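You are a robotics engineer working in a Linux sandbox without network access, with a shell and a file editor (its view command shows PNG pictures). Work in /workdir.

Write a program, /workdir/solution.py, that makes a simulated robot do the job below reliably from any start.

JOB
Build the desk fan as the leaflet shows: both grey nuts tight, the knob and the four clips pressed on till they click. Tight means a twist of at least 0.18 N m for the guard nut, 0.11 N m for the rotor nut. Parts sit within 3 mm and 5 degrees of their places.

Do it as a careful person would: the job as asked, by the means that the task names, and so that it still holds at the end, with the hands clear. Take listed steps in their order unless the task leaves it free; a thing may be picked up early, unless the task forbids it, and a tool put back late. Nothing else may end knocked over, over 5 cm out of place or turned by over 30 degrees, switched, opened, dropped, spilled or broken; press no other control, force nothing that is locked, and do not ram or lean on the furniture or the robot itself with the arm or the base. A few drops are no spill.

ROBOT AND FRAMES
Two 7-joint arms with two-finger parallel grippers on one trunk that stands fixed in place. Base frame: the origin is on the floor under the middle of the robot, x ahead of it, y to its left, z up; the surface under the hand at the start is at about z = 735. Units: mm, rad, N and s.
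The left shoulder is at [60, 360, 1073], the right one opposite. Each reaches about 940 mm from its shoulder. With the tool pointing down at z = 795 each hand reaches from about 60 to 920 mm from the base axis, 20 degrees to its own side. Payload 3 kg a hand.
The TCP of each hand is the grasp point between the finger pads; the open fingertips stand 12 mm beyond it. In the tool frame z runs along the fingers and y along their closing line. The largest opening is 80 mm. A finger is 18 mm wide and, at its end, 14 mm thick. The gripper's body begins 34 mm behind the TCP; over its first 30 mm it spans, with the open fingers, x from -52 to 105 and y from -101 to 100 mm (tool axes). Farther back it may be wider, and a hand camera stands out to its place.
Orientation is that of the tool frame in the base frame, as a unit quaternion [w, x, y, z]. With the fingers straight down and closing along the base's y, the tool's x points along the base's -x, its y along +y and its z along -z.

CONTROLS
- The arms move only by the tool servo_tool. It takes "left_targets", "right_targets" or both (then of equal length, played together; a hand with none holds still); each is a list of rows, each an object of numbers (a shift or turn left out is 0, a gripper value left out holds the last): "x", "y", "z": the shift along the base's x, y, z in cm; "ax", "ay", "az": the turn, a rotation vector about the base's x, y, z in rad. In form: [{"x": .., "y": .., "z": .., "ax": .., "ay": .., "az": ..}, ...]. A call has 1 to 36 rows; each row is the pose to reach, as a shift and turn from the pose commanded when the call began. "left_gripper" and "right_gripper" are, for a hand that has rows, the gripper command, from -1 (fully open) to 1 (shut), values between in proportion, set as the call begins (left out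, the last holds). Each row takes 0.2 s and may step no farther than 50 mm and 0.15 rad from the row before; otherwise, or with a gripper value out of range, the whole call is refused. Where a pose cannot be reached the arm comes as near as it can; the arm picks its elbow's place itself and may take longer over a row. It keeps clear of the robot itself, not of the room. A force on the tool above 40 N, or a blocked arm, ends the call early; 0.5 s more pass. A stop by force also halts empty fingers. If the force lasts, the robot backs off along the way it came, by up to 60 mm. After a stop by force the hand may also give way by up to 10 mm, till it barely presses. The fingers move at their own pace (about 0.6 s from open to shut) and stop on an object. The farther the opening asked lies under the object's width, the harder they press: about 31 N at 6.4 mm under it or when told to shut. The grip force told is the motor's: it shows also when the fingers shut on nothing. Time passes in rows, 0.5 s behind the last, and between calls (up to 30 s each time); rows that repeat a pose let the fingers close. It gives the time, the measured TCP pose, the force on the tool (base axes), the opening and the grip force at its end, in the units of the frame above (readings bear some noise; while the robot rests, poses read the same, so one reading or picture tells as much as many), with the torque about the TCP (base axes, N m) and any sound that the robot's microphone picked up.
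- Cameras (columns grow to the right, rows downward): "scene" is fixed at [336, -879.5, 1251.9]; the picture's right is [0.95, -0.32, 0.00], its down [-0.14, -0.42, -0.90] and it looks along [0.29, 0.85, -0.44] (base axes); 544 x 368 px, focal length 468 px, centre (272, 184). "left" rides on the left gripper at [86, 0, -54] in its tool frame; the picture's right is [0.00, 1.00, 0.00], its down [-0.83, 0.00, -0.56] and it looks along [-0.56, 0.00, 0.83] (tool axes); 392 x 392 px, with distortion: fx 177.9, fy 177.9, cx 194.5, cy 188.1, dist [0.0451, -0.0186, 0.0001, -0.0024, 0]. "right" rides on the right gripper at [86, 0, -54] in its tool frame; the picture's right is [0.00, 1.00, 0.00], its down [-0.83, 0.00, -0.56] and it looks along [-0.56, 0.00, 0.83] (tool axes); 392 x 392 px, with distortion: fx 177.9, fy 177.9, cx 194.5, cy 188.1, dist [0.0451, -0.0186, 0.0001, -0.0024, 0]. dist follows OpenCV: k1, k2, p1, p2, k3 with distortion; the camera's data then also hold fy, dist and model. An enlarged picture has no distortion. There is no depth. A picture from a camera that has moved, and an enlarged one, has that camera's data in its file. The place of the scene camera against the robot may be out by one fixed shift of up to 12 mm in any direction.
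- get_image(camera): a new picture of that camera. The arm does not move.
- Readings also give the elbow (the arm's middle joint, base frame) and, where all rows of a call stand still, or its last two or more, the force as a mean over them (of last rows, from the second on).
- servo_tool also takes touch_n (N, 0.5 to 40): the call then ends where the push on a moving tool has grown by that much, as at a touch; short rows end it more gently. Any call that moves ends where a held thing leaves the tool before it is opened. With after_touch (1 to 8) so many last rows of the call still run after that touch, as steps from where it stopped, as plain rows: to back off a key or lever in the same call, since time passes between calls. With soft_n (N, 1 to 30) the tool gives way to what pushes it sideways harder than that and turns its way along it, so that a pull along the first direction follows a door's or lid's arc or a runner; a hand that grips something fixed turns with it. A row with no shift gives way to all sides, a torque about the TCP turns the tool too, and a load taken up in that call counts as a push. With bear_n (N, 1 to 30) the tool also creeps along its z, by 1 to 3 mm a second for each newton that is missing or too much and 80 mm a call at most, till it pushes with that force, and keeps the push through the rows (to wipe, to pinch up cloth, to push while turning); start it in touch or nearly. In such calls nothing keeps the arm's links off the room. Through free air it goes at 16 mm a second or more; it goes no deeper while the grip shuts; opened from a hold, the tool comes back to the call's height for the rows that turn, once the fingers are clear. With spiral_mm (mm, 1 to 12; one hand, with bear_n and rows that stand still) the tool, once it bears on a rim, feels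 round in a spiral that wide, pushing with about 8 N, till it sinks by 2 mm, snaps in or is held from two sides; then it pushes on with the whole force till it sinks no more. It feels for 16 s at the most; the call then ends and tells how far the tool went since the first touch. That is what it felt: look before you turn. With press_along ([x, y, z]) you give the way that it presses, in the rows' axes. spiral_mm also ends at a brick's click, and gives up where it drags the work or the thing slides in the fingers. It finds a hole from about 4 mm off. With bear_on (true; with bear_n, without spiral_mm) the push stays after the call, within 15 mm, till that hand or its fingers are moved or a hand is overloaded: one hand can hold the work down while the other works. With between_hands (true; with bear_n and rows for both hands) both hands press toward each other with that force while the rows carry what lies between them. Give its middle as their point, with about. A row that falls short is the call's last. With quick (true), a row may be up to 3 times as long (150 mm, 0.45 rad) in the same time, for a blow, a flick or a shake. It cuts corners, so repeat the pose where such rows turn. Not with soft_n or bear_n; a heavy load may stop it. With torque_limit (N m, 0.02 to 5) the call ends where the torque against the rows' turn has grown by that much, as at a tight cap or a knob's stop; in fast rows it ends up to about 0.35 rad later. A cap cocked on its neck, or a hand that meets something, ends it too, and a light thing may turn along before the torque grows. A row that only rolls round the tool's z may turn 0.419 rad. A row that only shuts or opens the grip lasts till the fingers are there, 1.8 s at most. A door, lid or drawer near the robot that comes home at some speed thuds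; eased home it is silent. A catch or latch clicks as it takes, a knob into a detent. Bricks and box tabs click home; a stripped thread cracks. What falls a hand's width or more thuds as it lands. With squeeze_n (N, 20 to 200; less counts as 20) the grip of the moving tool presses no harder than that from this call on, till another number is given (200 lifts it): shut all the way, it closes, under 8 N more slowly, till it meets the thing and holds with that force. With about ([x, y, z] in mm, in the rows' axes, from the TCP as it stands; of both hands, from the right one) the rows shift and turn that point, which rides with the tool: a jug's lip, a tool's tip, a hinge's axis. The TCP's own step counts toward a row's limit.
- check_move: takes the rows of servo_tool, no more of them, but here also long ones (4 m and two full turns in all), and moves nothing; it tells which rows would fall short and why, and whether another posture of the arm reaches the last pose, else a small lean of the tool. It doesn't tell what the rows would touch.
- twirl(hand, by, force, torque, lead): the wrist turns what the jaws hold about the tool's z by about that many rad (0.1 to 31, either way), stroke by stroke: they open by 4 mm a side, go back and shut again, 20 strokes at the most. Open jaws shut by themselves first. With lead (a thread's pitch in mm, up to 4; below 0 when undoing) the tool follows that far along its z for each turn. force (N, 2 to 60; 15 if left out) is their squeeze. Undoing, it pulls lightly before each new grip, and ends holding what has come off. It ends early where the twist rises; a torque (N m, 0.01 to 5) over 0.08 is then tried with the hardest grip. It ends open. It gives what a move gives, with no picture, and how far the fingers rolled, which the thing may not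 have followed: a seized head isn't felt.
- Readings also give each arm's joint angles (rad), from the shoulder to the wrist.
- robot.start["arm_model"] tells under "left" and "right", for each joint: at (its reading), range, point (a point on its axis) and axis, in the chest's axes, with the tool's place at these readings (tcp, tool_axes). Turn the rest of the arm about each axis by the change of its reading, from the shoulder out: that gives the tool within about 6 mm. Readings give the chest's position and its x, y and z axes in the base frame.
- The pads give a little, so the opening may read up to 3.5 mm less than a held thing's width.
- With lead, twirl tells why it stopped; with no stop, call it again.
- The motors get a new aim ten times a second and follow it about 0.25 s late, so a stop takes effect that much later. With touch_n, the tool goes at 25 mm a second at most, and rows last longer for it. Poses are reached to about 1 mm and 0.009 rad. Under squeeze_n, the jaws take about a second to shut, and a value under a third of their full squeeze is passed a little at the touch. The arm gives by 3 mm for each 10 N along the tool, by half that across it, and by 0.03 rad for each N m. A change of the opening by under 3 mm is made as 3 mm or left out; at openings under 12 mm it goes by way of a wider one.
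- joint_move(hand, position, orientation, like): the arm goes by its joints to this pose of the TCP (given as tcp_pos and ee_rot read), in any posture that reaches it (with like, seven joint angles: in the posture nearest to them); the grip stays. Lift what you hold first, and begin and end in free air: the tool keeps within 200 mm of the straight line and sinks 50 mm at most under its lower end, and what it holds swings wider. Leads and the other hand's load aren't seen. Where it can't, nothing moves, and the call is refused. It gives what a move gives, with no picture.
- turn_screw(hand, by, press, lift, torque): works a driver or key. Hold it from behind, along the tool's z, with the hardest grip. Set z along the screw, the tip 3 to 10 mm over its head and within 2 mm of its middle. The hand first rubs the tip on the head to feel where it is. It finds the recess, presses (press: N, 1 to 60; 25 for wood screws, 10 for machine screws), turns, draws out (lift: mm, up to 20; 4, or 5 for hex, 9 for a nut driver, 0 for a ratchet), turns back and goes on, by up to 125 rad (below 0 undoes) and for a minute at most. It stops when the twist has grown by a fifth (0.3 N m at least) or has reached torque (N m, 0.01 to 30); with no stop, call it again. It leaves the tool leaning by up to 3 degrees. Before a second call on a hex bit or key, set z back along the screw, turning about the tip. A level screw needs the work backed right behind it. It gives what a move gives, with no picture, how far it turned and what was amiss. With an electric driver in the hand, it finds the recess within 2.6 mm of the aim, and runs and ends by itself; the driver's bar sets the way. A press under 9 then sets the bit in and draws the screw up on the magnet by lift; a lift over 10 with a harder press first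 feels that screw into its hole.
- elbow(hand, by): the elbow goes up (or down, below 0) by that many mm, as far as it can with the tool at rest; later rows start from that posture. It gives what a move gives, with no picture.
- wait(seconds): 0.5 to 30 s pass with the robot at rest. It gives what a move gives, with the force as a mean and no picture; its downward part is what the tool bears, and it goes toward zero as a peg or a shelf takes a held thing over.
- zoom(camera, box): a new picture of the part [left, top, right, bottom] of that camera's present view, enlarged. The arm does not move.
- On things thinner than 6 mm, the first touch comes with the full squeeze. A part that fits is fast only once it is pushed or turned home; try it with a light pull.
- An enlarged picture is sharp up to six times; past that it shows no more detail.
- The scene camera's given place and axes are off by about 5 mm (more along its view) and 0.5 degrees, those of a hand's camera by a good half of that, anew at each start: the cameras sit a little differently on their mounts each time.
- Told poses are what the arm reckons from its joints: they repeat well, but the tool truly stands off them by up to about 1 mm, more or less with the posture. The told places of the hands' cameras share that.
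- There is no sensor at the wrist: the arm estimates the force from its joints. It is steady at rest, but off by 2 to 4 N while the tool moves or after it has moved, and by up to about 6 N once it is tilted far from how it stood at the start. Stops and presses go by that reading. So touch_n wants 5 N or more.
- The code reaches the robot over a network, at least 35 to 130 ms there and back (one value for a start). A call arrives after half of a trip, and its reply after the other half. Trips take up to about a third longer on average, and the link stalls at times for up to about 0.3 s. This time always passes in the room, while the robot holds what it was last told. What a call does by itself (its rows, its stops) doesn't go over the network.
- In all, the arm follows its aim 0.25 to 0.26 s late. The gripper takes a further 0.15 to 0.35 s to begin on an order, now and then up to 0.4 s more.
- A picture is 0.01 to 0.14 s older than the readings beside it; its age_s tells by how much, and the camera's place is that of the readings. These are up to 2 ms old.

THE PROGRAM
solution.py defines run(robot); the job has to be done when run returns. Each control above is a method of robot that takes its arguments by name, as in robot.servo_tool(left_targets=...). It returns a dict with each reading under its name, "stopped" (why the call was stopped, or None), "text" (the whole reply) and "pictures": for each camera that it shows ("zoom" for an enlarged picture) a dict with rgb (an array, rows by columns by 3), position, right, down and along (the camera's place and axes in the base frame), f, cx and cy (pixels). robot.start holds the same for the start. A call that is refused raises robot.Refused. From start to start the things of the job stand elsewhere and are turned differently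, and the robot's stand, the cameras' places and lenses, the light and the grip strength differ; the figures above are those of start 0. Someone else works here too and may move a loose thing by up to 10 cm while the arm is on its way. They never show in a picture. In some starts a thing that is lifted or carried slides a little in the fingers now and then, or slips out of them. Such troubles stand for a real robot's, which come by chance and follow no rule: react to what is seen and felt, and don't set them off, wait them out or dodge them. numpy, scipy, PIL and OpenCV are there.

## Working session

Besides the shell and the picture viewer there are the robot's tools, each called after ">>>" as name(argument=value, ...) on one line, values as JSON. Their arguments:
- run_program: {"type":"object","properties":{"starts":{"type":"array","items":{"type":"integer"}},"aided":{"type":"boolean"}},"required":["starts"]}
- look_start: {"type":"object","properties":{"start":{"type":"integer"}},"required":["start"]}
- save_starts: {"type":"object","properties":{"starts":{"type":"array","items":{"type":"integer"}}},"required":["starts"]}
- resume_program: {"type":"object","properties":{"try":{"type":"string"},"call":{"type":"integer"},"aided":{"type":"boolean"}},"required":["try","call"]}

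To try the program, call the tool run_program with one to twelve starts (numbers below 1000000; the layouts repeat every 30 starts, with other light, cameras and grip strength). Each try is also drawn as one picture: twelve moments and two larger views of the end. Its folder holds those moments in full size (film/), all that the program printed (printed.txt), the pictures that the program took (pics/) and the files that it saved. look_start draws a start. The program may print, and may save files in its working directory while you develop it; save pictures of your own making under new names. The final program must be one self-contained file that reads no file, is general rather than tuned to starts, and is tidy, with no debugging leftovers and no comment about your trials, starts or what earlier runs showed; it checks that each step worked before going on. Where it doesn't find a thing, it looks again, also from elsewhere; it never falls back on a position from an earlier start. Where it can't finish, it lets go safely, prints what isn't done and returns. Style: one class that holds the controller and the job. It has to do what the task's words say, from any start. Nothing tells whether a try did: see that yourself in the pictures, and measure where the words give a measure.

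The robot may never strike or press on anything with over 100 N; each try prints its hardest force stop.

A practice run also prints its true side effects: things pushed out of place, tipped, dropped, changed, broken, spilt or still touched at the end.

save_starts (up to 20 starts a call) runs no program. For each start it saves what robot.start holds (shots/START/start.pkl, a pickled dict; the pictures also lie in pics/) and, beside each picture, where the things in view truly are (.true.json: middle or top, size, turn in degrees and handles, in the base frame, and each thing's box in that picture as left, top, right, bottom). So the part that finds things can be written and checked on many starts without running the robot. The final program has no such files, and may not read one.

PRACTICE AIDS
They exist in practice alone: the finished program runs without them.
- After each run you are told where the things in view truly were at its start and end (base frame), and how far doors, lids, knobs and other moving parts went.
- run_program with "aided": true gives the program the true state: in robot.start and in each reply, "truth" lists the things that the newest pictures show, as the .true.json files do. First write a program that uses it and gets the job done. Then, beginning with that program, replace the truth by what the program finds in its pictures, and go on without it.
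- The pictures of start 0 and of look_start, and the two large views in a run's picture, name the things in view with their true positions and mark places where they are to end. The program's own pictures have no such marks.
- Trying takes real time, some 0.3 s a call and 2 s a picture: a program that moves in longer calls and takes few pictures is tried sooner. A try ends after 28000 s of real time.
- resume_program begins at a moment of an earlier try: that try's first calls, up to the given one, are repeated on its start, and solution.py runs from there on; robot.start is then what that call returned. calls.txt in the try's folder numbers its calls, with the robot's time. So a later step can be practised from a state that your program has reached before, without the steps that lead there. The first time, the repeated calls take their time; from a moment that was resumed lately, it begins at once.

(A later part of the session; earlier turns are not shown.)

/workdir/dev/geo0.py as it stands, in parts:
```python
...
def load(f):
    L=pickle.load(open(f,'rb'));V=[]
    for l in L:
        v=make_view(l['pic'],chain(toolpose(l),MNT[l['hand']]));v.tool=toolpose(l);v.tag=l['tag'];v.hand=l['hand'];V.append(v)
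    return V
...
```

```bash
cd /workdir && sed -n 500,712p src/job.py
```

```text
        if item.topples == 1 and not item.ends_known and grip.axes[0, 0] < 0:
            item.ends_known = True
            if bore_shows(close[0], name, chain(item, toppled_pose(name, 1))):
                item.axes = spin(math.pi) @ item.axes
                return False
        return self.gaps(hand, stance_of(hand, chain(item, grip))[None], opening, item)[0][0] > -1

    def grip(self, hand, item, grip):
        """Pick a thing up.  Leaves it, and tells so, if it turns out to lie otherwise than planned for."""
        name = item.name
        if not self.find(hand, item, grip):
            return False
        stance, canted = stance_of(hand, chain(item, grip)), abs(grip.axes[2, 1]) > 0.05
        if canted:
            self.stay(hand, 3, opening=opening_for(name, canted))
        if self.move(hand, stance, pace=5, rest=2, touch_n=12) and self.tool(hand).at[2] > stance[2] + 2:
            raise Trouble(f"the fingers met something beside the {name}")
        held = chain(inverse(self.tool(hand)), item)
        if item.topples:  # held by the very fingertips, it could spring out of a hard grip
            self.stay(hand, 8, opening=0, squeeze_n=GENTLE_SQUEEZE)
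        else:
            self.stay(hand, 6, opening=0)
        if not -3 < self.reading(hand, "width") - PARTS[name].width < 3 or self.reading(hand, "width") < 1:
            raise Trouble(f"the fingers didn't close on the {name}")
        if name != "bowl":  # the pads square the thing up and centre it
            askew = np.clip(math.atan(held.axes[1, 2] / held.axes[2, 2]), -0.15, 0.15)
            held = chain(pose([0, 0, 0], turn([askew, 0, 0])), held)
            held.at[1] = 0.0
        hand.holds, hand.first_sight = thing(name, held, item.topples), None
        if name == "stand":
            self.stand = None
        else:
            self.loose = [other for other in self.loose if other is not item]
        if name in ROUND and name != "dome" and not item.topples and not canted:
            hand.first_sight = self.see_held(hand)
        self.lift(hand, 25, pace=15)
        self.check_hold(hand)
        if self.stand and item.at[2] < TABLE + 50:
            self.draw_out(hand)
        return True

    def from_shaft(self, hand):
        """The level way from the fan's shaft to the held part."""
        return (chain(self.tool(hand), hand.holds).at - self.stand.at) * [1, 1, 0]

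    def draw_out(self, hand):
        """Draw the held part out from under the fan's head or bowl, if it reaches under them."""
        away, overhang = self.from_shaft(hand), 60 if self.missing("bowl") else radius_of("bowl")
        overlap = radius_of(hand.holds.name) + overhang + 15 - np.linalg.norm(away)
        if overlap > 0:
            self.move(hand, shifted(self.here(hand), overlap * unit(away)), pace=15)

    def see_held(self, hand):
        """Where the hand's camera sees the held part, in the tool's frame, and how surely."""
        name = hand.holds.name
        views = self.look_at(hand, name, chain(self.tool(hand), hand.holds))
        guess = chain(views[0].tool, hand.holds)
        if name == "dome":
            guess = search_pose(views, eyelet_outline, guess, np.zeros((1, 3)), 1.0, np.linspace(-.2, .2, 27))
        if name in GUARDS:
            seen = fit_pose(views, outline_of(name), guess, [2, 2, 2, .03, .03, .05], (3, 2, 1.2, .8, .6))
        else:
            seen = fit_pose(views, outline_of(name), guess, [1.5, 1.5, .05, .05, .05, 0], (2, 1.2, .8, .5, .5))
        held = thing(name, chain(inverse(views[0].tool), seen))
        held.support = seen.support
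        return held

    def check_hold(self, hand):
        """Make sure that the held part is still where it is thought to be."""
        name = hand.holds.name
        if name not in GUARDS and not hand.first_sight:
            return
        seen = self.see_held(hand)
        if seen.support < 0.45:
            raise Trouble(f"the {name} sits badly in the fingers")
        if name in GUARDS:
            hand.holds = seen
            return
        change = chain(inverse(hand.first_sight), seen)
        if np.linalg.norm(change.at) > 2.8 or tilt_of(change) > 0.11:
            raise Trouble(f"the {name} has slid in the fingers")

    def plan_release(self, hand, choices, berth=WIDE_BERTH):
        """Of these choices (cost, pose) for the held part: the pose that the hand can best give it."""
        stances = np.array([self.carrying(hand, frame) for _, frame in choices])
        costs = self.costs(hand, stances, opening_for(hand.holds.name), berth=berth)
        costs += np.abs(stances[:, 5] - self.here(hand)[5]) + [cost for cost, _ in choices]
        if not np.isfinite(costs.min()):
            raise Trouble(f"no room to put the {hand.holds.name} down")
        return choices[np.argmin(costs)][1]

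    def release(self, hand):
        name, hand.holds = hand.holds.name, None
        self.stay(hand, 4, opening=opening_for(name))
        self.lift(hand, 50)

    def set_down(self, hand, choices):
        """Put the held thing on the mat."""
        name, topples = hand.holds.name, hand.holds.topples
        frame = self.plan_release(hand, choices)
        stance = self.carrying(hand, frame)
        self.travel(hand, raised(stance, 32))
        self.move(hand, raised(stance, -2), pace=3, touch_n=7)
        if name == "stand":
            self.stand = thing(name, frame)
        else:
            self.loose.append(thing(name, frame, topples))
        self.release(hand)

    def shift_aside(self, item, others=()):
        """Take a part in whatever way it can be gripped, and put it down at a handy place."""
        cost, hand, grip = self.plan_grip(item, ANY_LEAN)
        if cost > 80:
            cost, hand, grip = self.plan_grip(item, ANY_LEAN, (0.0, *CANTS.get(item.name, ())), CLOSE_BERTH)
        if not np.isfinite(cost):
            raise Trouble(f"no way to grip the {item.name}")
        if self.grip(hand, item, grip):
            self.set_down(hand, self.free_spots(hand, others))

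    def tip_up(self, item):
        """Give a toppled part a quarter turn toward upright: take it leaning one way, and put it down leaning the other."""
        name = item.name
        cost, hand, grip = self.plan_grip(item, (TIPPING_LEAN,))
        if not np.isfinite(cost):
            self.shift_aside(item)
        elif self.grip(hand, item, grip):
            lean = -1.0 if item.topples == 2 and radius_of(name) > 10 else -0.8
            height = middle_height(name, item.topples * math.pi / 2 - TIPPING_LEAN + lean)
            hand.holds = thing(name, inverse(tipping_grip(height, 0.0, lean)), item.topples - 1)
            self.set_down(hand, self.free_spots(hand))

    def drag_rotor(self, item):
        """Draw the rotor toward the robot, with the fingertips on its hub."""
        plans = []
        for hand, lean, way in itertools.product(self.hands, (0.3, 0.45, 0.6, 0.8), np.linspace(-1.2, 1.2, 13)):
            out = math.atan2(*(item.at - hand.shoulder)[1::-1])
            axes = spin(out + math.pi) @ turn([0, lean, 0]) @ DOWN
            start = stance_of(hand, pose(item.at + top_of("rotor") * UP - 9 * heading(out) - axes @ [-9, 0, 12], axes))
            pull = -np.clip(np.linalg.norm((item.at - hand.shoulder)[:2]) - 720, 30, 90) * heading(out + way)
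            path = item.at + np.linspace(0, 1, 8)[:, None] * pull
            room = min(np.linalg.norm(path - other.at, axis=1).min() - radius_of(other.name)
                       for other in [self.stand, *self.loose] if other is not item) - radius_of("rotor")
            stances = [start, shifted(start, pull)]
            plans.append((self.costs(hand, stances, 0, item).max() + 20 * abs(way) + 3 * max(0, 15 - room), hand, stances, pull))
        cost, hand, (start, end), pull = min(plans, key=lambda plan: plan[0])
        if not np.isfinite(cost):
            raise Trouble("the rotor is out of reach")
        self.travel(hand, raised(start, 45), opening=0, rest=3)
        seen = self.measure(self.look_at(hand, "rotor", item), item)
        if seen.support < 0.45:
            raise Trouble("the rotor isn't where it was")
        self.move(hand, shifted(start, seen.at - item.at - 7 * UP), pace=4, touch_n=6)
        self.move(hand, self.here(hand) + end - start, pace=6, bear_n=6, press_along=[0, 0, -1])
        self.lift(hand, 40)
        self.survey()

    def take(self, name, goal):
        """Pick up a part so that it can go to its goal; right it or fetch it nearer first if it lies badly for that."""
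        for _ in range(9):
            items = [item for item in self.loose if item.name == name]
            if not items:
                raise Trouble(f"the {name} isn't to be seen")
            plans = [(*self.plan_grip(item, PARTS[name].leans, goal=goal), item) for item in items]
            cost, hand, grip, item = min(plans, key=lambda plan: (plan[3].topples > 0, plan[0]))
            if item.topples:
                self.tip_up(item)
            elif np.isfinite(cost):
                if self.grip(hand, item, grip):
                    return hand
            elif name == "rotor":
                self.drag_rotor(item)
            else:
                self.shift_aside(item)
        raise Trouble(f"no way to grip the {name}")

    # The steps of the leaflet

    def site_stand(self):
        """Carry the stand to free mat near the robot, where both hands have room round it."""
        if not self.stand:
            raise Trouble("the stand isn't to be seen")
        stand, site = self.stand, thing("stand", pose(self.work_spot()))
        for item in list(self.loose):
            if np.linalg.norm(item.at - site.at) < elbow_room(item.name) - CELL:
                self.shift_aside(item, [site])
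        cost, hand, grip = self.plan_grip(stand, (0,))
        if np.linalg.norm(site.at - stand.at) > 30 and np.isfinite(cost):
            choices = self.stand_choices(site.at)
            if not self.grip(hand, stand, grip):
                raise Trouble("the stand doesn't stand as it did")
            self.set_down(hand, choices)
        self.measure_fan(hand, self.here(hand)[5] if abs(self.here(hand)[5]) < 1.6 else 0.0)

    def stand_choices(self, spot):
        """The stand's poses at a spot, with costs for crowding the parts and for leaving the hands no room at the knob."""
        feet = np.array([discs_of(thing("stand", pose(spot, spin(yaw))))[:len(FOOT)] for yaw in YAWS])
        feet[..., 2] = TABLE
        costs = 50 * np.maximum(0, 12 - least_gap(feet, np.vstack([TRUNK, *map(discs_of, self.loose)]), self.leaflet, flat=True))
        grip = grip_pose("knob", math.pi, PARTS["knob"].leans[0])
        for hand in self.hands:
            stances = [stance_of(hand, chain(pose(spot + spin(yaw) @ (PIN - 10 * UP), spin(yaw)), grip)) for yaw in YAWS]
            costs += np.minimum(self.costs(hand, stances, opening_for("knob"), self.stand), 200)
        return [(2 * cost, pose(spot, spin(yaw))) for cost, yaw in zip(costs, YAWS)]

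    def lower_onto(self, hand, frame, entry):
        """Lower the held part till it bears on something or reaches its rest.  Tells the height of its bottom then."""
        def stance(z):
            return self.carrying(hand, pose([*frame.at[:2], TABLE + z], frame.axes))

        name, rest = hand.holds.name, PARTS[hand.holds.name].rest
        self.move(hand, stance(entry + 3), pace=5, touch_n=8)
        self.move(hand, stance(entry + 2.5), pace=5)
        self.move(hand, stance(rest - (0.7 if name == "bowl" else 3)), pace=1.5 if entry - rest < 20 else 2.5, rest=2, touch_n=7)
```

```bash
cd /workdir && cat src/survey.py; cat tools/pics.py; ls runs/060_start2040 | head; grep -n -i "thud\|left the tool\|out of reach" runs/060_start2040/calls.txt | cut -c1-300 | head -20
```

```text
# The table is mapped on a grid of cells; CELLS holds their x and y.
CELL = 2.5
CELLS = np.stack(np.meshgrid(np.arange(150, 1150, CELL), np.arange(-700, 700, CELL), indexing="ij"), -1)
SOLID, ORANGE_TINT, BRASS_TINT, GREY_TINT, BARE = range(5)
HUE_WEIGHTS = np.array([[-.7, 1, -.3], [1, 0, -1], [1, -1, 0], [.33, .33, .33]], np.float32)


def ramp(values, low, high):
    return np.clip((values - low) / (high - low), 0, 1)


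def mat_hue(views):
    """The usual greenness, warmth, redness and brightness of the mat in these views."""
    hues = np.vstack([view.log[::4, ::4].reshape(-1, 3) for view in views]) @ HUE_WEIGHTS.T
    return np.median(hues[hues[:, 0] > 0.55 * np.percentile(hues[:, 0], 85)], axis=0)


def tints(view, mat):
    """For each pixel: how far it is not mat, orange, brass and dark grey."""
    green, warm, _, bright = np.moveaxis(view.log @ HUE_WEIGHTS.T - mat.astype(np.float32), -1, 0)
    neutral, yellow = ramp(-green, 0.04, 0.11), ramp(warm, 0.3, 0.55)
    redness = -green / np.maximum(warm, 0.3)
    brass, orange = yellow * ramp(-redness, -0.2, -0.12), yellow * ramp(-np.abs(redness - 0.3), -0.18, -0.1)
    grey = neutral * ramp(-np.abs(warm), -0.4, -0.25) * ramp(-bright, -0.65, -0.4)
    solid_share = np.maximum(neutral, ramp(np.abs(warm), 0.3, 0.55))
    return np.dstack([cv2.dilate(solid_share, np.ones((3, 3))), orange, brass, grey])


def overhead(views, z):
    """Maps of what all views agree stands at this height over the table."""
    points = np.dstack([CELLS, np.full(CELLS.shape[:2], TABLE + z)])
    bare, colours = np.zeros(CELLS.shape[:2], np.float32), np.zeros((*CELLS.shape[:2], 4), np.float32)
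    for view in views:
        pixels = project(view, points)
        tint, seen = sample(view.tints, pixels), in_sight(view, pixels, 1)
        bare = np.maximum(bare, (1 - tint[..., SOLID]) * seen)
        colours = np.maximum(colours, tint * seen[..., None])
    return np.dstack([colours * (1 - bare[..., None]), bare])


def leaflet_distances(views):
    """For each cell: how far it is from where a leaflet or the wall rises."""
    points = np.dstack([CELLS, np.full(CELLS.shape[:2], TABLE)])
    balance = np.zeros(CELLS.shape[:2], np.float32)
    for view in views:
        pixels = project(view, points)
        balance += (sample(view.tints, pixels)[..., SOLID] - 0.55) * in_sight(view, pixels, 1)
    covered = cv2.morphologyEx((balance >= 0).astype(np.uint8), cv2.MORPH_CLOSE, np.ones((5, 5)))
    covered = cv2.morphologyEx(covered, cv2.MORPH_OPEN, np.ones((41, 41)))
    foot = CELLS[-1, 0, 0] - CELL * np.cumprod(covered[::-1], axis=0).sum(0)
    before = CELLS[..., 0] < np.where((foot > 700) & (foot < minimum_filter1d(foot, 17) + 12), foot, 1100.0)
    return CELL * cv2.distanceTransform(before.astype(np.uint8), cv2.DIST_L2, 5)


def mat_cells(level):
    """The cells of the mat that nothing covers."""
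    bare = cv2.morphologyEx((level[..., BARE] > 0.5).astype(np.uint8), cv2.MORPH_CLOSE, np.ones((2, 2)))
    labels = cv2.connectedComponents(bare)[1]
    return labels == 1 + np.argmax(np.bincount(labels.ravel(), minlength=2)[1:])


def band(inner, outer, centre=(0.0, 0.0)):
    """Points that fill a flat ring."""
    points = lattice((outer, outer, 0), 1.0)[:, :2]
    return points[(np.hypot(*points.T) >= inner) & (np.hypot(*points.T) <= outer)] + centre


def blade_band(middle, half_angle):
    """Points that fill three sectors of the rotor's disc."""
    points = band(25, 64)
    return points[np.abs(wrapped(3 * (np.arctan2(points[:, 1], points[:, 0]) - middle))) < 3 * half_angle]


def base_band(inner, outer):
    """Points that lie this far outside the foot of the stand."""
    points = lattice((140, 140, 0), 2.0)[:, :2]
    beyond = np.hypot(*np.maximum(np.abs(points - (25, 0)) - (40, 20), 0).T) - 40
    return points[(beyond >= inner) & (beyond <= outer)]


TABS = np.vstack([band(0, 7, peg[:2]) for peg in PEGS])
# What a thing looks like from above: terms of tint, height and points.
PATTERNS = {
    "stand": [(SOLID, 10, base_band(-12, -4)), (BARE, 10, base_band(6, 13)), (SOLID, 115, band(15, 28)),
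              (SOLID, 140, band(0, 14)), (SOLID, 165, band(0, 3))],
    "fan": [(SOLID, 155, band(82, 86)), (BARE, 155, band(92, 97)), (SOLID, 115, band(15, 28)), (SOLID, 155, TABS)],
    "bowl": [(SOLID, 30, band(82, 86)), (BARE, 30, band(92, 97)), (SOLID, 6, band(25, 33)), (BARE, 6, band(0, 12)),
             (SOLID, 30, TABS)],
    "dome": [(SOLID, 6, band(82, 86)), (BARE, 6, band(92, 97)), (ORANGE_TINT, 44, band(0, 19)), (SOLID, 6, TABS)],
    "rotor": [(ORANGE_TINT, 10, band(0, 19)), (ORANGE_TINT, 10, blade_band(0, 0.48)), (BARE, 10, blade_band(math.pi / 3, 0.4))],
    "knob": [(ORANGE_TINT, 16, band(0, 11)), (BARE, 16, band(18, 22))],
    "guard nut": [(GREY_TINT, 10, band(16, 23)), (BARE, 10, band(7, 11)), (BARE, 10, band(29, 33))],
    "spacer": [(BRASS_TINT, 6, band(0, 8)), (BARE, 6, band(13, 17))],
    "rotor nut": [(GREY_TINT, 16, band(8, 12)), (GREY_TINT, 16, band(0, 8)), (BARE, 16, band(18, 22))],
    "clip": [(GREY_TINT, 16, band(0, 6)), (BARE, 16, band(11, 14)), (BARE, 10, band(14, 22))],
}
SYMMETRY = {"stand": 2 * math.pi, "fan": math.pi / 2, "bowl": math.pi / 2, "dome": math.pi / 2, "rotor": 2 * math.pi / 3}


def match(levels, name):
    """For each cell: how well the thing's pattern fits there, and at which yaw."""
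    best, best_yaw = np.zeros(CELLS.shape[:2], np.float32), np.zeros(CELLS.shape[:2])
    for yaw in np.arange(0, SYMMETRY.get(name, 0.1), 0.1):
        score = 1.0
        for tint, z, points in PATTERNS[name]:
            points = points @ spin(yaw)[:2, :2].T / CELL
            half = int(np.abs(points).max()) + 1.5
            kernel = np.histogram2d(*points.T, bins=int(2 * half), range=[[-half, half]] * 2)[0] / len(points)
            share = cv2.filter2D(levels(z)[..., tint], -1, kernel, borderType=cv2.BORDER_CONSTANT)
            score = score * share ** (2 if tint == BARE and half < 15 else 1)
        best_yaw[score > best] = yaw
        best = np.maximum(best, score)
    return best, best_yaw


def cell_distances(point):
    return np.linalg.norm(CELLS - point[:2], axis=2)


def cell_of(points):
    """The indices of the cells nearest to these points."""
    steps = np.clip(np.rint((points[..., :2] - CELLS[0, 0]) / CELL), 0, np.array(CELLS.shape[:2]) - 1).astype(int)
    return steps[..., 0], steps[..., 1]


def best_cell(scores):
    return np.unravel_index(np.argmax(scores), scores.shape)
"""list the zoom pictures of a clean run with their call numbers, times and camera places: pics.py RUN t0 t1 [montage indexes]"""
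import sys,json,glob,numpy as np,cv2
d=glob.glob(f'/workdir/runs/{sys.argv[1]}')[0];t0,t1=map(float,sys.argv[2:4])
calls=[l.split() for l in open(d+'/calls.txt') if l.strip() and l.split()[0].isdigit()]
z=[c for c in calls if c[3]=='zoom'];fs=sorted(glob.glob(d+'/pics/*_zoom.json'),key=lambda f:int(f.split('/')[-1].split('_')[0]))
ims=[];want=sys.argv[4].split(',') if len(sys.argv)>4 else []
for c,f in zip(z,fs):
    n=f.split('/')[-1].split('_')[0]
    if want:
        if n in want:
            im=cv2.imread(f[:-4]+'png');im=(255*(cv2.resize(im,(320,320))/255.)**.7).astype(np.uint8);cv2.putText(im,f'pic {n} t={c[1]}',(4,16),0,.5,(0,255,255),1,cv2.LINE_AA);ims.append(im)
    elif t0<=float(c[1])<=t1:
        j=json.load(open(f));print('call',c[0],'t',c[1],'pic',n,np.round(j['position']).astype(int).tolist(),'f',round(j['f']))
if ims:
    ims+=[np.zeros_like(ims[0])]*(-len(ims)%4);cv2.imwrite('/workdir/v/b.png',np.vstack([np.hstack(ims[i:i+4]) for i in range(0,len(ims),4)]))
calls.txt
film
film.png
pics
printed.txt
solution.py
```

```bash
cd /workdir && python tools/pics.py '060_start2040' 850 1130; python tools/pics.py '060_start2040' 1395 1475; awk '$2>1215 && $2<1240' runs/060_start2040/calls.txt | cut -c1-260
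```

```text
call 530 t 856.8 pic 578 [544, -120, 1014] f 1134
call 532 t 864.0 pic 580 [699, -461, 866] f 909
call 534 t 866.0 pic 582 [649, -497, 844] f 1099
call 537 t 871.0 pic 585 [649, -496, 806] f 801
call 539 t 872.3 pic 587 [648, -496, 831] f 801
call 545 t 886.5 pic 593 [315, 199, 1116] f 328
call 546 t 886.6 pic 594 [315, 199, 1116] f 322
call 549 t 890.5 pic 597 [495, 198, 1114] f 328
call 550 t 890.6 pic 598 [495, 198, 1114] f 322
call 552 t 893.0 pic 600 [675, 200, 1115] f 328
call 553 t 893.1 pic 601 [675, 200, 1115] f 322
call 556 t 900.9 pic 605 [314, -200, 1114] f 328
call 557 t 901.0 pic 606 [314, -200, 1114] f 322
call 559 t 903.3 pic 608 [495, -200, 1113] f 328
call 560 t 903.4 pic 609 [495, -200, 1114] f 322
call 562 t 905.8 pic 611 [674, -199, 1114] f 328
call 563 t 905.9 pic 612 [674, -199, 1114] f 322
call 565 t 916.0 pic 614 [781, -119, 865] f 901
call 567 t 918.0 pic 616 [823, -149, 856] f 1119
call 570 t 923.0 pic 619 [823, -149, 819] f 806
call 572 t 924.3 pic 621 [823, -149, 843] f 806
call 574 t 927.7 pic 623 [626, -130, 1002] f 806
call 580 t 941.6 pic 630 [315, 199, 1115] f 328
call 581 t 941.8 pic 631 [315, 199, 1115] f 322
call 583 t 944.1 pic 633 [496, 200, 1114] f 328
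call 584 t 944.2 pic 634 [496, 200, 1114] f 322
call 586 t 946.6 pic 636 [675, 199, 1116] f 328
call 587 t 946.7 pic 637 [675, 199, 1116] f 322
call 590 t 954.7 pic 640 [314, -200, 1114] f 328
call 591 t 954.9 pic 641 [314, -200, 1114] f 322
call 593 t 957.2 pic 643 [494, -200, 1114] f 328
call 594 t 957.3 pic 644 [494, -200, 1114] f 322
call 596 t 959.7 pic 646 [674, -201, 1114] f 328
call 597 t 959.8 pic 647 [674, -201, 1114] f 322
call 600 t 970.4 pic 650 [275, 60, 1114] f 328
call 601 t 970.6 pic 651 [275, 60, 1114] f 322
call 603 t 973.5 pic 653 [435, 330, 1116] f 328
call 604 t 973.6 pic 654 [435, 330, 1116] f 322
call 606 t 976.8 pic 656 [576, 39, 1113] f 328
call 607 t 976.9 pic 657 [576, 39, 1113] f 322
call 609 t 979.9 pic 659 [696, 330, 1116] f 328
call 610 t 980.0 pic 660 [696, 330, 1115] f 322
call 613 t 987.2 pic 663 [274, -60, 1114] f 328
call 614 t 987.4 pic 664 [274, -60, 1114] f 322
call 616 t 990.3 pic 666 [434, -330, 1114] f 328
call 617 t 990.4 pic 667 [434, -330, 1114] f 322
call 619 t 993.6 pic 670 [574, -39, 1114] f 328
call 620 t 993.7 pic 671 [574, -39, 1114] f 322
call 622 t 996.6 pic 673 [694, -330, 1114] f 328
call 623 t 996.8 pic 674 [694, -330, 1114] f 322
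call 625 t 1007.6 pic 676 [704, -615, 864] f 898
call 630 t 1018.5 pic 681 [316, 199, 1115] f 328
call 631 t 1018.6 pic 682 [316, 199, 1115] f 322
call 634 t 1022.5 pic 685 [495, 199, 1115] f 328
call 635 t 1022.6 pic 686 [495, 199, 1115] f 322
call 637 t 1025.0 pic 688 [675, 199, 1115] f 328
call 638 t 1025.1 pic 689 [675, 199, 1115] f 322
call 641 t 1032.5 pic 692 [313, -200, 1114] f 328
call 642 t 1032.7 pic 693 [313, -200, 1114] f 322
call 644 t 1035.0 pic 695 [494, -200, 1114] f 328
call 645 t 1035.1 pic 696 [494, -200, 1114] f 322
call 647 t 1037.5 pic 698 [673, -199, 1114] f 328
call 648 t 1037.6 pic 699 [673, -199, 1114] f 322
call 651 t 1047.9 pic 703 [275, 60, 1115] f 328
call 652 t 1048.0 pic 704 [275, 60, 1115] f 322
call 654 t 1050.9 pic 706 [436, 330, 1115] f 328
call 655 t 1051.0 pic 707 [436, 330, 1115] f 322
call 657 t 1054.2 pic 709 [576, 38, 1115] f 328
call 658 t 1054.3 pic 710 [576, 39, 1115] f 322
call 660 t 1057.3 pic 712 [696, 330, 1115] f 328
call 661 t 1057.4 pic 713 [696, 330, 1115] f 322
call 664 t 1064.6 pic 716 [273, -60, 1114] f 328
call 665 t 1064.8 pic 717 [273, -60, 1114] f 322
call 668 t 1069.1 pic 720 [434, -329, 1113] f 328
call 669 t 1069.2 pic 721 [434, -329, 1113] f 322
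call 671 t 1072.4 pic 723 [573, -40, 1114] f 328
call 672 t 1072.5 pic 724 [573, -40, 1114] f 322
call 674 t 1075.5 pic 726 [694, -330, 1114] f 328
call 675 t 1075.6 pic 727 [694, -330, 1114] f 322
call 677 t 1087.1 pic 729 [688, -524, 865] f 898
call 682 t 1097.5 pic 734 [314, 200, 1115] f 328
call 683 t 1097.6 pic 735 [314, 200, 1115] f 322
call 685 t 1100.0 pic 737 [496, 200, 1114] f 328
call 686 t 1100.1 pic 738 [496, 200, 1114] f 322
call 688 t 1102.4 pic 740 [675, 199, 1116] f 328
call 689 t 1102.6 pic 741 [675, 199, 1116] f 322
call 692 t 1110.2 pic 745 [314, -200, 1114] f 328
call 693 t 1110.3 pic 746 [314, -200, 1114] f 322
call 695 t 1112.6 pic 748 [495, -201, 1114] f 328
call 696 t 1112.7 pic 749 [495, -201, 1114] f 322
call 698 t 1115.1 pic 751 [674, -200, 1114] f 328
call 699 t 1115.2 pic 752 [674, -200, 1114] f 322
call 702 t 1125.3 pic 755 [275, 59, 1114] f 328
call 703 t 1125.5 pic 756 [275, 59, 1114] f 322
call 706 t 1129.8 pic 759 [436, 330, 1115] f 328
call 707 t 1129.9 pic 760 [436, 330, 1115] f 322
call 869 t 1403.2 pic 926 [315, 199, 1114] f 328
call 870 t 1403.4 pic 927 [315, 199, 1114] f 322
call 872 t 1405.7 pic 929 [496, 200, 1114] f 328
call 873 t 1405.8 pic 930 [496, 200, 1114] f 322
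call 875 t 1408.2 pic 932 [675, 199, 1115] f 328
call 876 t 1408.3 pic 933 [675, 199, 1115] f 322
call 880 t 1418.2 pic 937 [314, -199, 1115] f 328
call 881 t 1418.3 pic 938 [314, -200, 1115] f 322
call 883 t 1420.8 pic 940 [494, -200, 1114] f 328
call 884 t 1421.0 pic 941 [494, -200, 1114] f 322
call 886 t 1423.3 pic 943 [674, -199, 1113] f 328
call 887 t 1423.5 pic 944 [674, -199, 1113] f 322
call 890 t 1434.0 pic 947 [275, 59, 1116] f 328
call 891 t 1434.1 pic 948 [275, 59, 1116] f 322
call 893 t 1437.0 pic 950 [436, 329, 1115] f 328
call 894 t 1437.2 pic 951 [436, 329, 1115] f 322
call 896 t 1440.3 pic 953 [576, 39, 1114] f 328
call 897 t 1440.4 pic 954 [576, 39, 1114] f 322
call 899 t 1443.4 pic 956 [695, 330, 1115] f 328
call 900 t 1443.5 pic 957 [695, 330, 1115] f 322
call 903 t 1450.9 pic 961 [273, -60, 1114] f 328
call 904 t 1451.0 pic 962 [274, -60, 1114] f 322
call 906 t 1454.0 pic 964 [434, -330, 1114] f 328
call 907 t 1454.1 pic 965 [434, -330, 1114] f 322
call 910 t 1458.8 pic 968 [574, -40, 1114] f 328
call 911 t 1458.9 pic 969 [574, -40, 1114] f 322
call 913 t 1461.8 pic 971 [694, -330, 1114] f 328
call 914 t 1462.0 pic 972 [694, -330, 1114] f 322
call 916 t 1471.5 pic 974 [338, -163, 1029] f 721
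call 918 t 1473.7 pic 976 [314, -245, 1021] f 1182
758 1218.6 s servo_tool
759 1222.1 s servo_tool
760 1222.2 s zoom
761 1225.4 s servo_tool
762 1225.5 s zoom
763 1226.8 s servo_tool
764 1228.6 s servo_tool
765 1230.0 s servo_tool
766 1233.7 s servo_tool
767 1237.9 s servo_tool
768 1238.0 s zoom
769 1238.1 s zoom
```

```bash
cd /workdir && python tools/pics.py '060_start2040' 0 0 593,594,623,630,631,653,654,926,927,950,951,948
```

```text
(no output)
```

View /workdir/v/b.png

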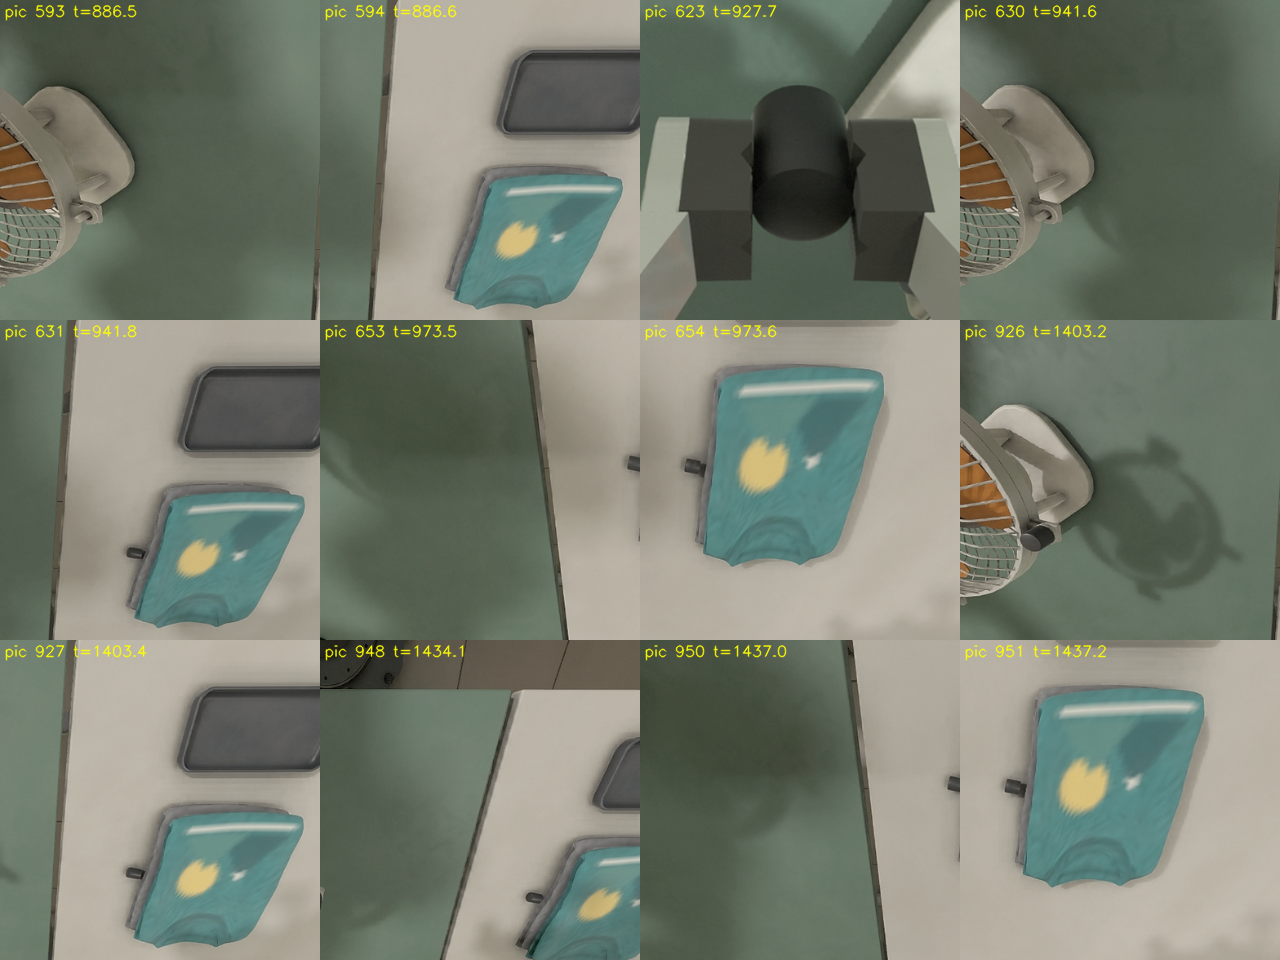

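```bash
cd /workdir && cat > dev/chk1.py <<'E'
import glob,json,cv2,numpy as np
# for each run: the last close look at the fan that shows brass round the shaft, and the end view
rows=[]
for n,(cx,cy) in {2034:(392,-83),2035:(396,76),2038:(406,-42)}.items():
    d=f'/workdir/runs/060_start{n}'
    calls=[l.split() for l in open(d+'/calls.txt') if l.strip() and l.split()[0].isdigit()]
    z=[c for c in calls if c[3]=='zoom'];tw=[float(c[1]) for c in calls if c[3]=='twirl']
    fs=sorted(glob.glob(d+'/pics/*_zoom.json'),key=lambda f:int(f.split('/')[-1].split('_')[0]))
    got=[]
    for c,f in zip(z,fs):
        t=float(c[1])
        if not tw[0]<t<tw[-1]: continue
        j=json.load(open(f));v=np.array([cx,cy,875.])-j['position']
        if v@j['along']/np.linalg.norm(v)>0.998 and np.linalg.norm(v)>150 and j['f']>600: got.append((t,f))
    ims=[]
    for t,f in got[-6:][1::2]:
        im=cv2.imread(f[:-4]+'png');im=(255*(cv2.resize(im,(300,300))/255.)**.7).astype(np.uint8);cv2.putText(im,f'{n} t={t}',(4,16),0,.5,(0,255,255),1,cv2.LINE_AA);ims.append(im)
    ims+=[np.zeros((300,300,3),np.uint8)]*(3-len(ims))
    e=cv2.imread(sorted(glob.glob(d+'/film/*'))[11]);ims.append(cv2.resize(e,(443,300)))
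    rows.append(np.hstack(ims))
cv2.imwrite('/workdir/v/chk1.png',np.vstack(rows))
E
python dev/chk1.py; md5sum solution.py runs/060_start2045/solution.py; grep -n "open(\|truth\|import \|imwrite\|pickle\|sleep" solution.py; grep -n "#" solution.py | cut -c1-170; grep -h -i "force" runs/060_*/printed.txt | sort | uniq -c
```

```text
ace8907fa73d4b616651d493182bb400  solution.py
ace8907fa73d4b616651d493182bb400  runs/060_start2045/solution.py
7:import collections
8:import contextlib
9:import copy
10:import functools
11:import itertools
12:import math
13:from types import SimpleNamespace
15:import cv2
16:import numpy as np
17:from scipy.ndimage import minimum_filter1d
18:from scipy.spatial.transform import Rotation
26:# Kinds of edge: weights on the change of log colour from the inside outwards.
114:# An edge is an array of rows: point (3), tangent (3), kind.  Seen from the camera,
115:# the thing lies to the left of the tangent.
258:# Outlines of a finger, as the hand's camera sees it with the jaws shut.
267:# Round bodies: their radius up to the shoulder, that of their top face, and that of the bore, which may go through.
278:# The rings (radius, z) that show round the fan's axis from above, once this part is on.
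482:# The table is mapped on a grid of cells; CELLS holds their x and y.
563:# What a thing looks like from above: terms of tint, height and points.
611:# grip: the TCP's height over the part's bottom; width: what the jaws then read; leans: the leans of the
612:# tool with which it can go on the fan; entry, rest, seat: the height of its bottom where it meets its
613:# post, where it comes to rest when lowered, and where it ends; fit: how far it must sink to be on the post.
628:# Where a part may lie when it has fallen on the fan: its height, how far from the shaft at that height,
629:# how much it may lean, and how far it is clear of the shaft.
632:# A tool that leans by a positive angle has its camera's side down.
638:# The room that things take, as upright discs: x, y, top, radius.
647:# The hand behind its fingers, as balls: x, y, z, radius.
653:# The wrist and the forearm, as balls of ARM_RADIUS: how far up the forearm, and how far to its side.
729:# A stance is a tool pose as six numbers: position, lean (a level rotation vector) and yaw.
819:# The parts in the leaflet's order, each with the number of its peg.
825:# The table as a disc, lowered so that the hand may come nearer to it than to the things on it.
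831:# The least gap for the hand's body: in general, and where there is no choice.
860:    # Readings and motion
923:    # Keeping clear of things
994:    # Pictures
1047:    # Finding things
1259:    # Taking, carrying and putting down
1336:        if item.topples:  # held by the very fingertips, it could spring out of a hard grip
1342:        if name != "bowl":  # the pads square the thing up and centre it
1493:    # The steps of the leaflet
1531:        if name == "rotor nut":  # it sinks very little, so its height is read under a steady push
1567:            if self.reading(hand, "force")[2] < free - 5:  # the part has caught on its post, and the fan hangs on it
1603:            return None  # it sits just as low with its eyelets beside the pegs
1710:        if name == "rotor nut" and not self.missing("rotor"):  # the blades would hide it
1745:            if name in ("spacer", "dome"):  # the stand may have turned while the nut was twisted
```

View /workdir/v/chk1.png

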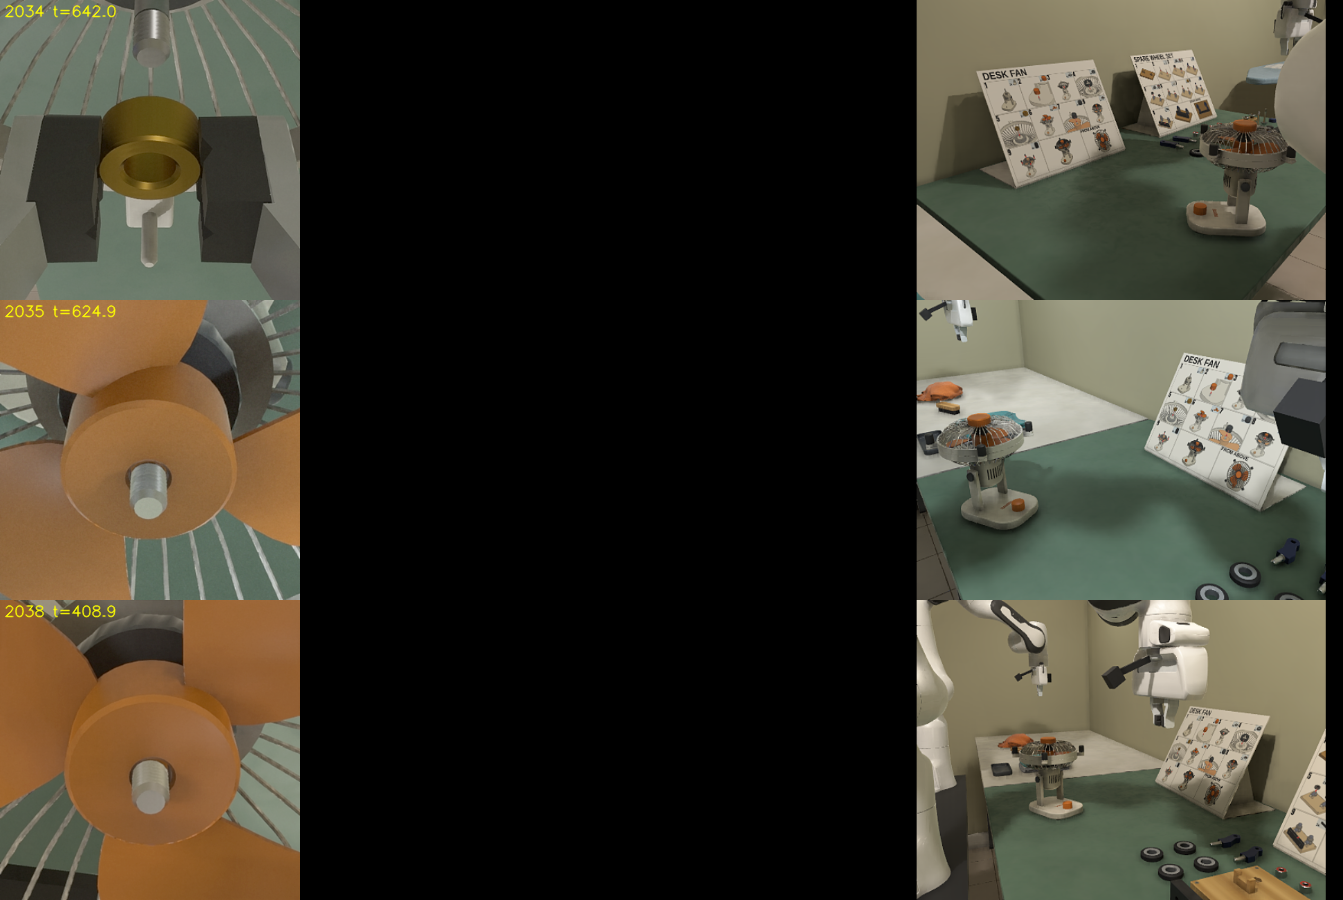

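```bash
cd /workdir && cat > dev/chk1.py <<'E'
import glob,json,cv2,numpy as np
rows=[]
for n,(cx,cy) in {2034:(392,-83),2035:(396,76),2038:(406,-42)}.items():
    d=f'/workdir/runs/060_start{n}'
    calls=[l.split() for l in open(d+'/calls.txt') if l.strip() and l.split()[0].isdigit()]
    z=[c for c in calls if c[3]=='zoom'];tw=[float(c[1]) for c in calls if c[3]=='twirl']
    fs=sorted(glob.glob(d+'/pics/*_zoom.json'),key=lambda f:int(f.split('/')[-1].split('_')[0]))
    got=[]
    for c,f in zip(z,fs):
        t=float(c[1])
        if not tw[0]<t<tw[-1]: continue
        j=json.load(open(f));v=np.array([cx,cy,875.])-j['position']
        if v@j['along']/np.linalg.norm(v)>0.97:
            h=cv2.cvtColor(cv2.imread(f[:-4]+'png'),cv2.COLOR_BGR2HSV)
            if ((h[...,0]>19)&(h[...,0]<30)&(h[...,1]>150)).mean()>0.01: got.append((t,f))
    ims=[]
    for t,f in got[-4:]:
        im=cv2.imread(f[:-4]+'png');im=(255*(cv2.resize(im,(260,260))/255.)**.7).astype(np.uint8);cv2.putText(im,f'{n} t={t}',(4,16),0,.5,(0,255,255),1,cv2.LINE_AA);ims.append(im)
    ims+=[np.zeros((260,260,3),np.uint8)]*(4-len(ims))
    rows.append(np.hstack(ims))
cv2.imwrite('/workdir/v/chk2.png',np.vstack(rows))
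E
python dev/chk1.py; grep -l "slipped out" runs/060_*/printed.txt; grep -c "slipped out" runs/060_*/printed.txt
```

```text
runs/060_start2034/printed.txt
runs/060_start2039/printed.txt
runs/060_start2040/printed.txt
runs/060_start2044/printed.txt
runs/060_start2034/printed.txt:2
runs/060_start2035/printed.txt:0
runs/060_start2036/printed.txt:0
runs/060_start2037/printed.txt:0
runs/060_start2038/printed.txt:0
runs/060_start2039/printed.txt:1
runs/060_start2040/printed.txt:4
runs/060_start2041/printed.txt:0
runs/060_start2042/printed.txt:0
runs/060_start2043/printed.txt:0
runs/060_start2044/printed.txt:2
runs/060_start2045/printed.txt:0
```

View /workdir/v/chk2.png

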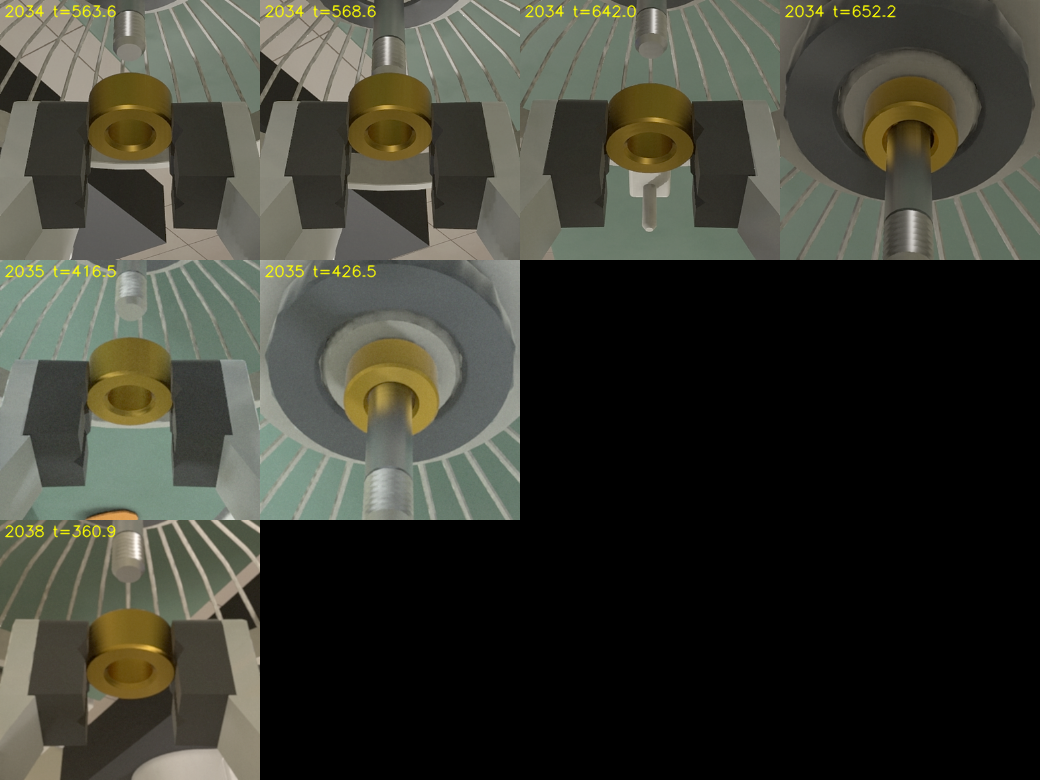

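```bash
cd /workdir && python tools/pics.py '060_start2038' 358 376; L=$(python tools/pics.py '060_start2038' 358 376 | awk '{print $6}' | paste -sd,); python tools/pics.py '060_start2038' 0 0 $L; md5sum solution.py
```

```text
call 208 t 358.7 pic 239 [406, -42, 1035] f 866
call 209 t 358.7 pic 240 [406, -42, 1035] f 520
call 211 t 360.9 pic 243 [451, -115, 1001] f 759
call 217 t 371.4 pic 249 [452, -115, 990] f 1108
ace8907fa73d4b616651d493182bb400  solution.py
```

View /workdir/v/b.png

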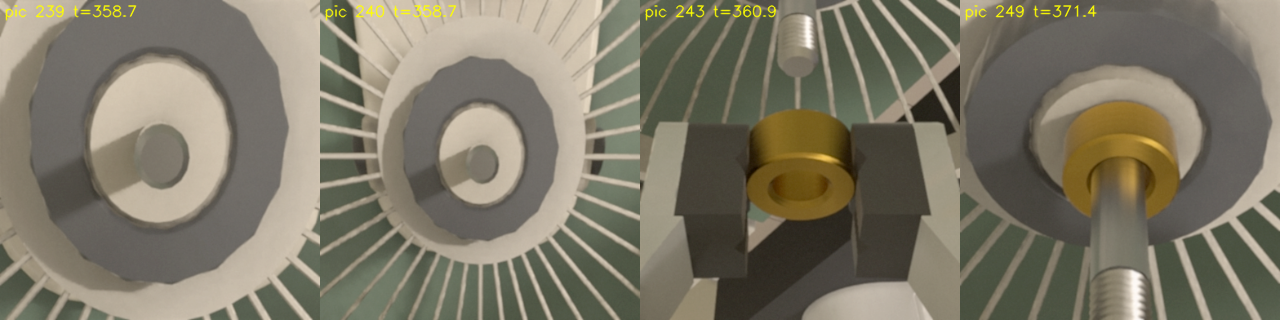

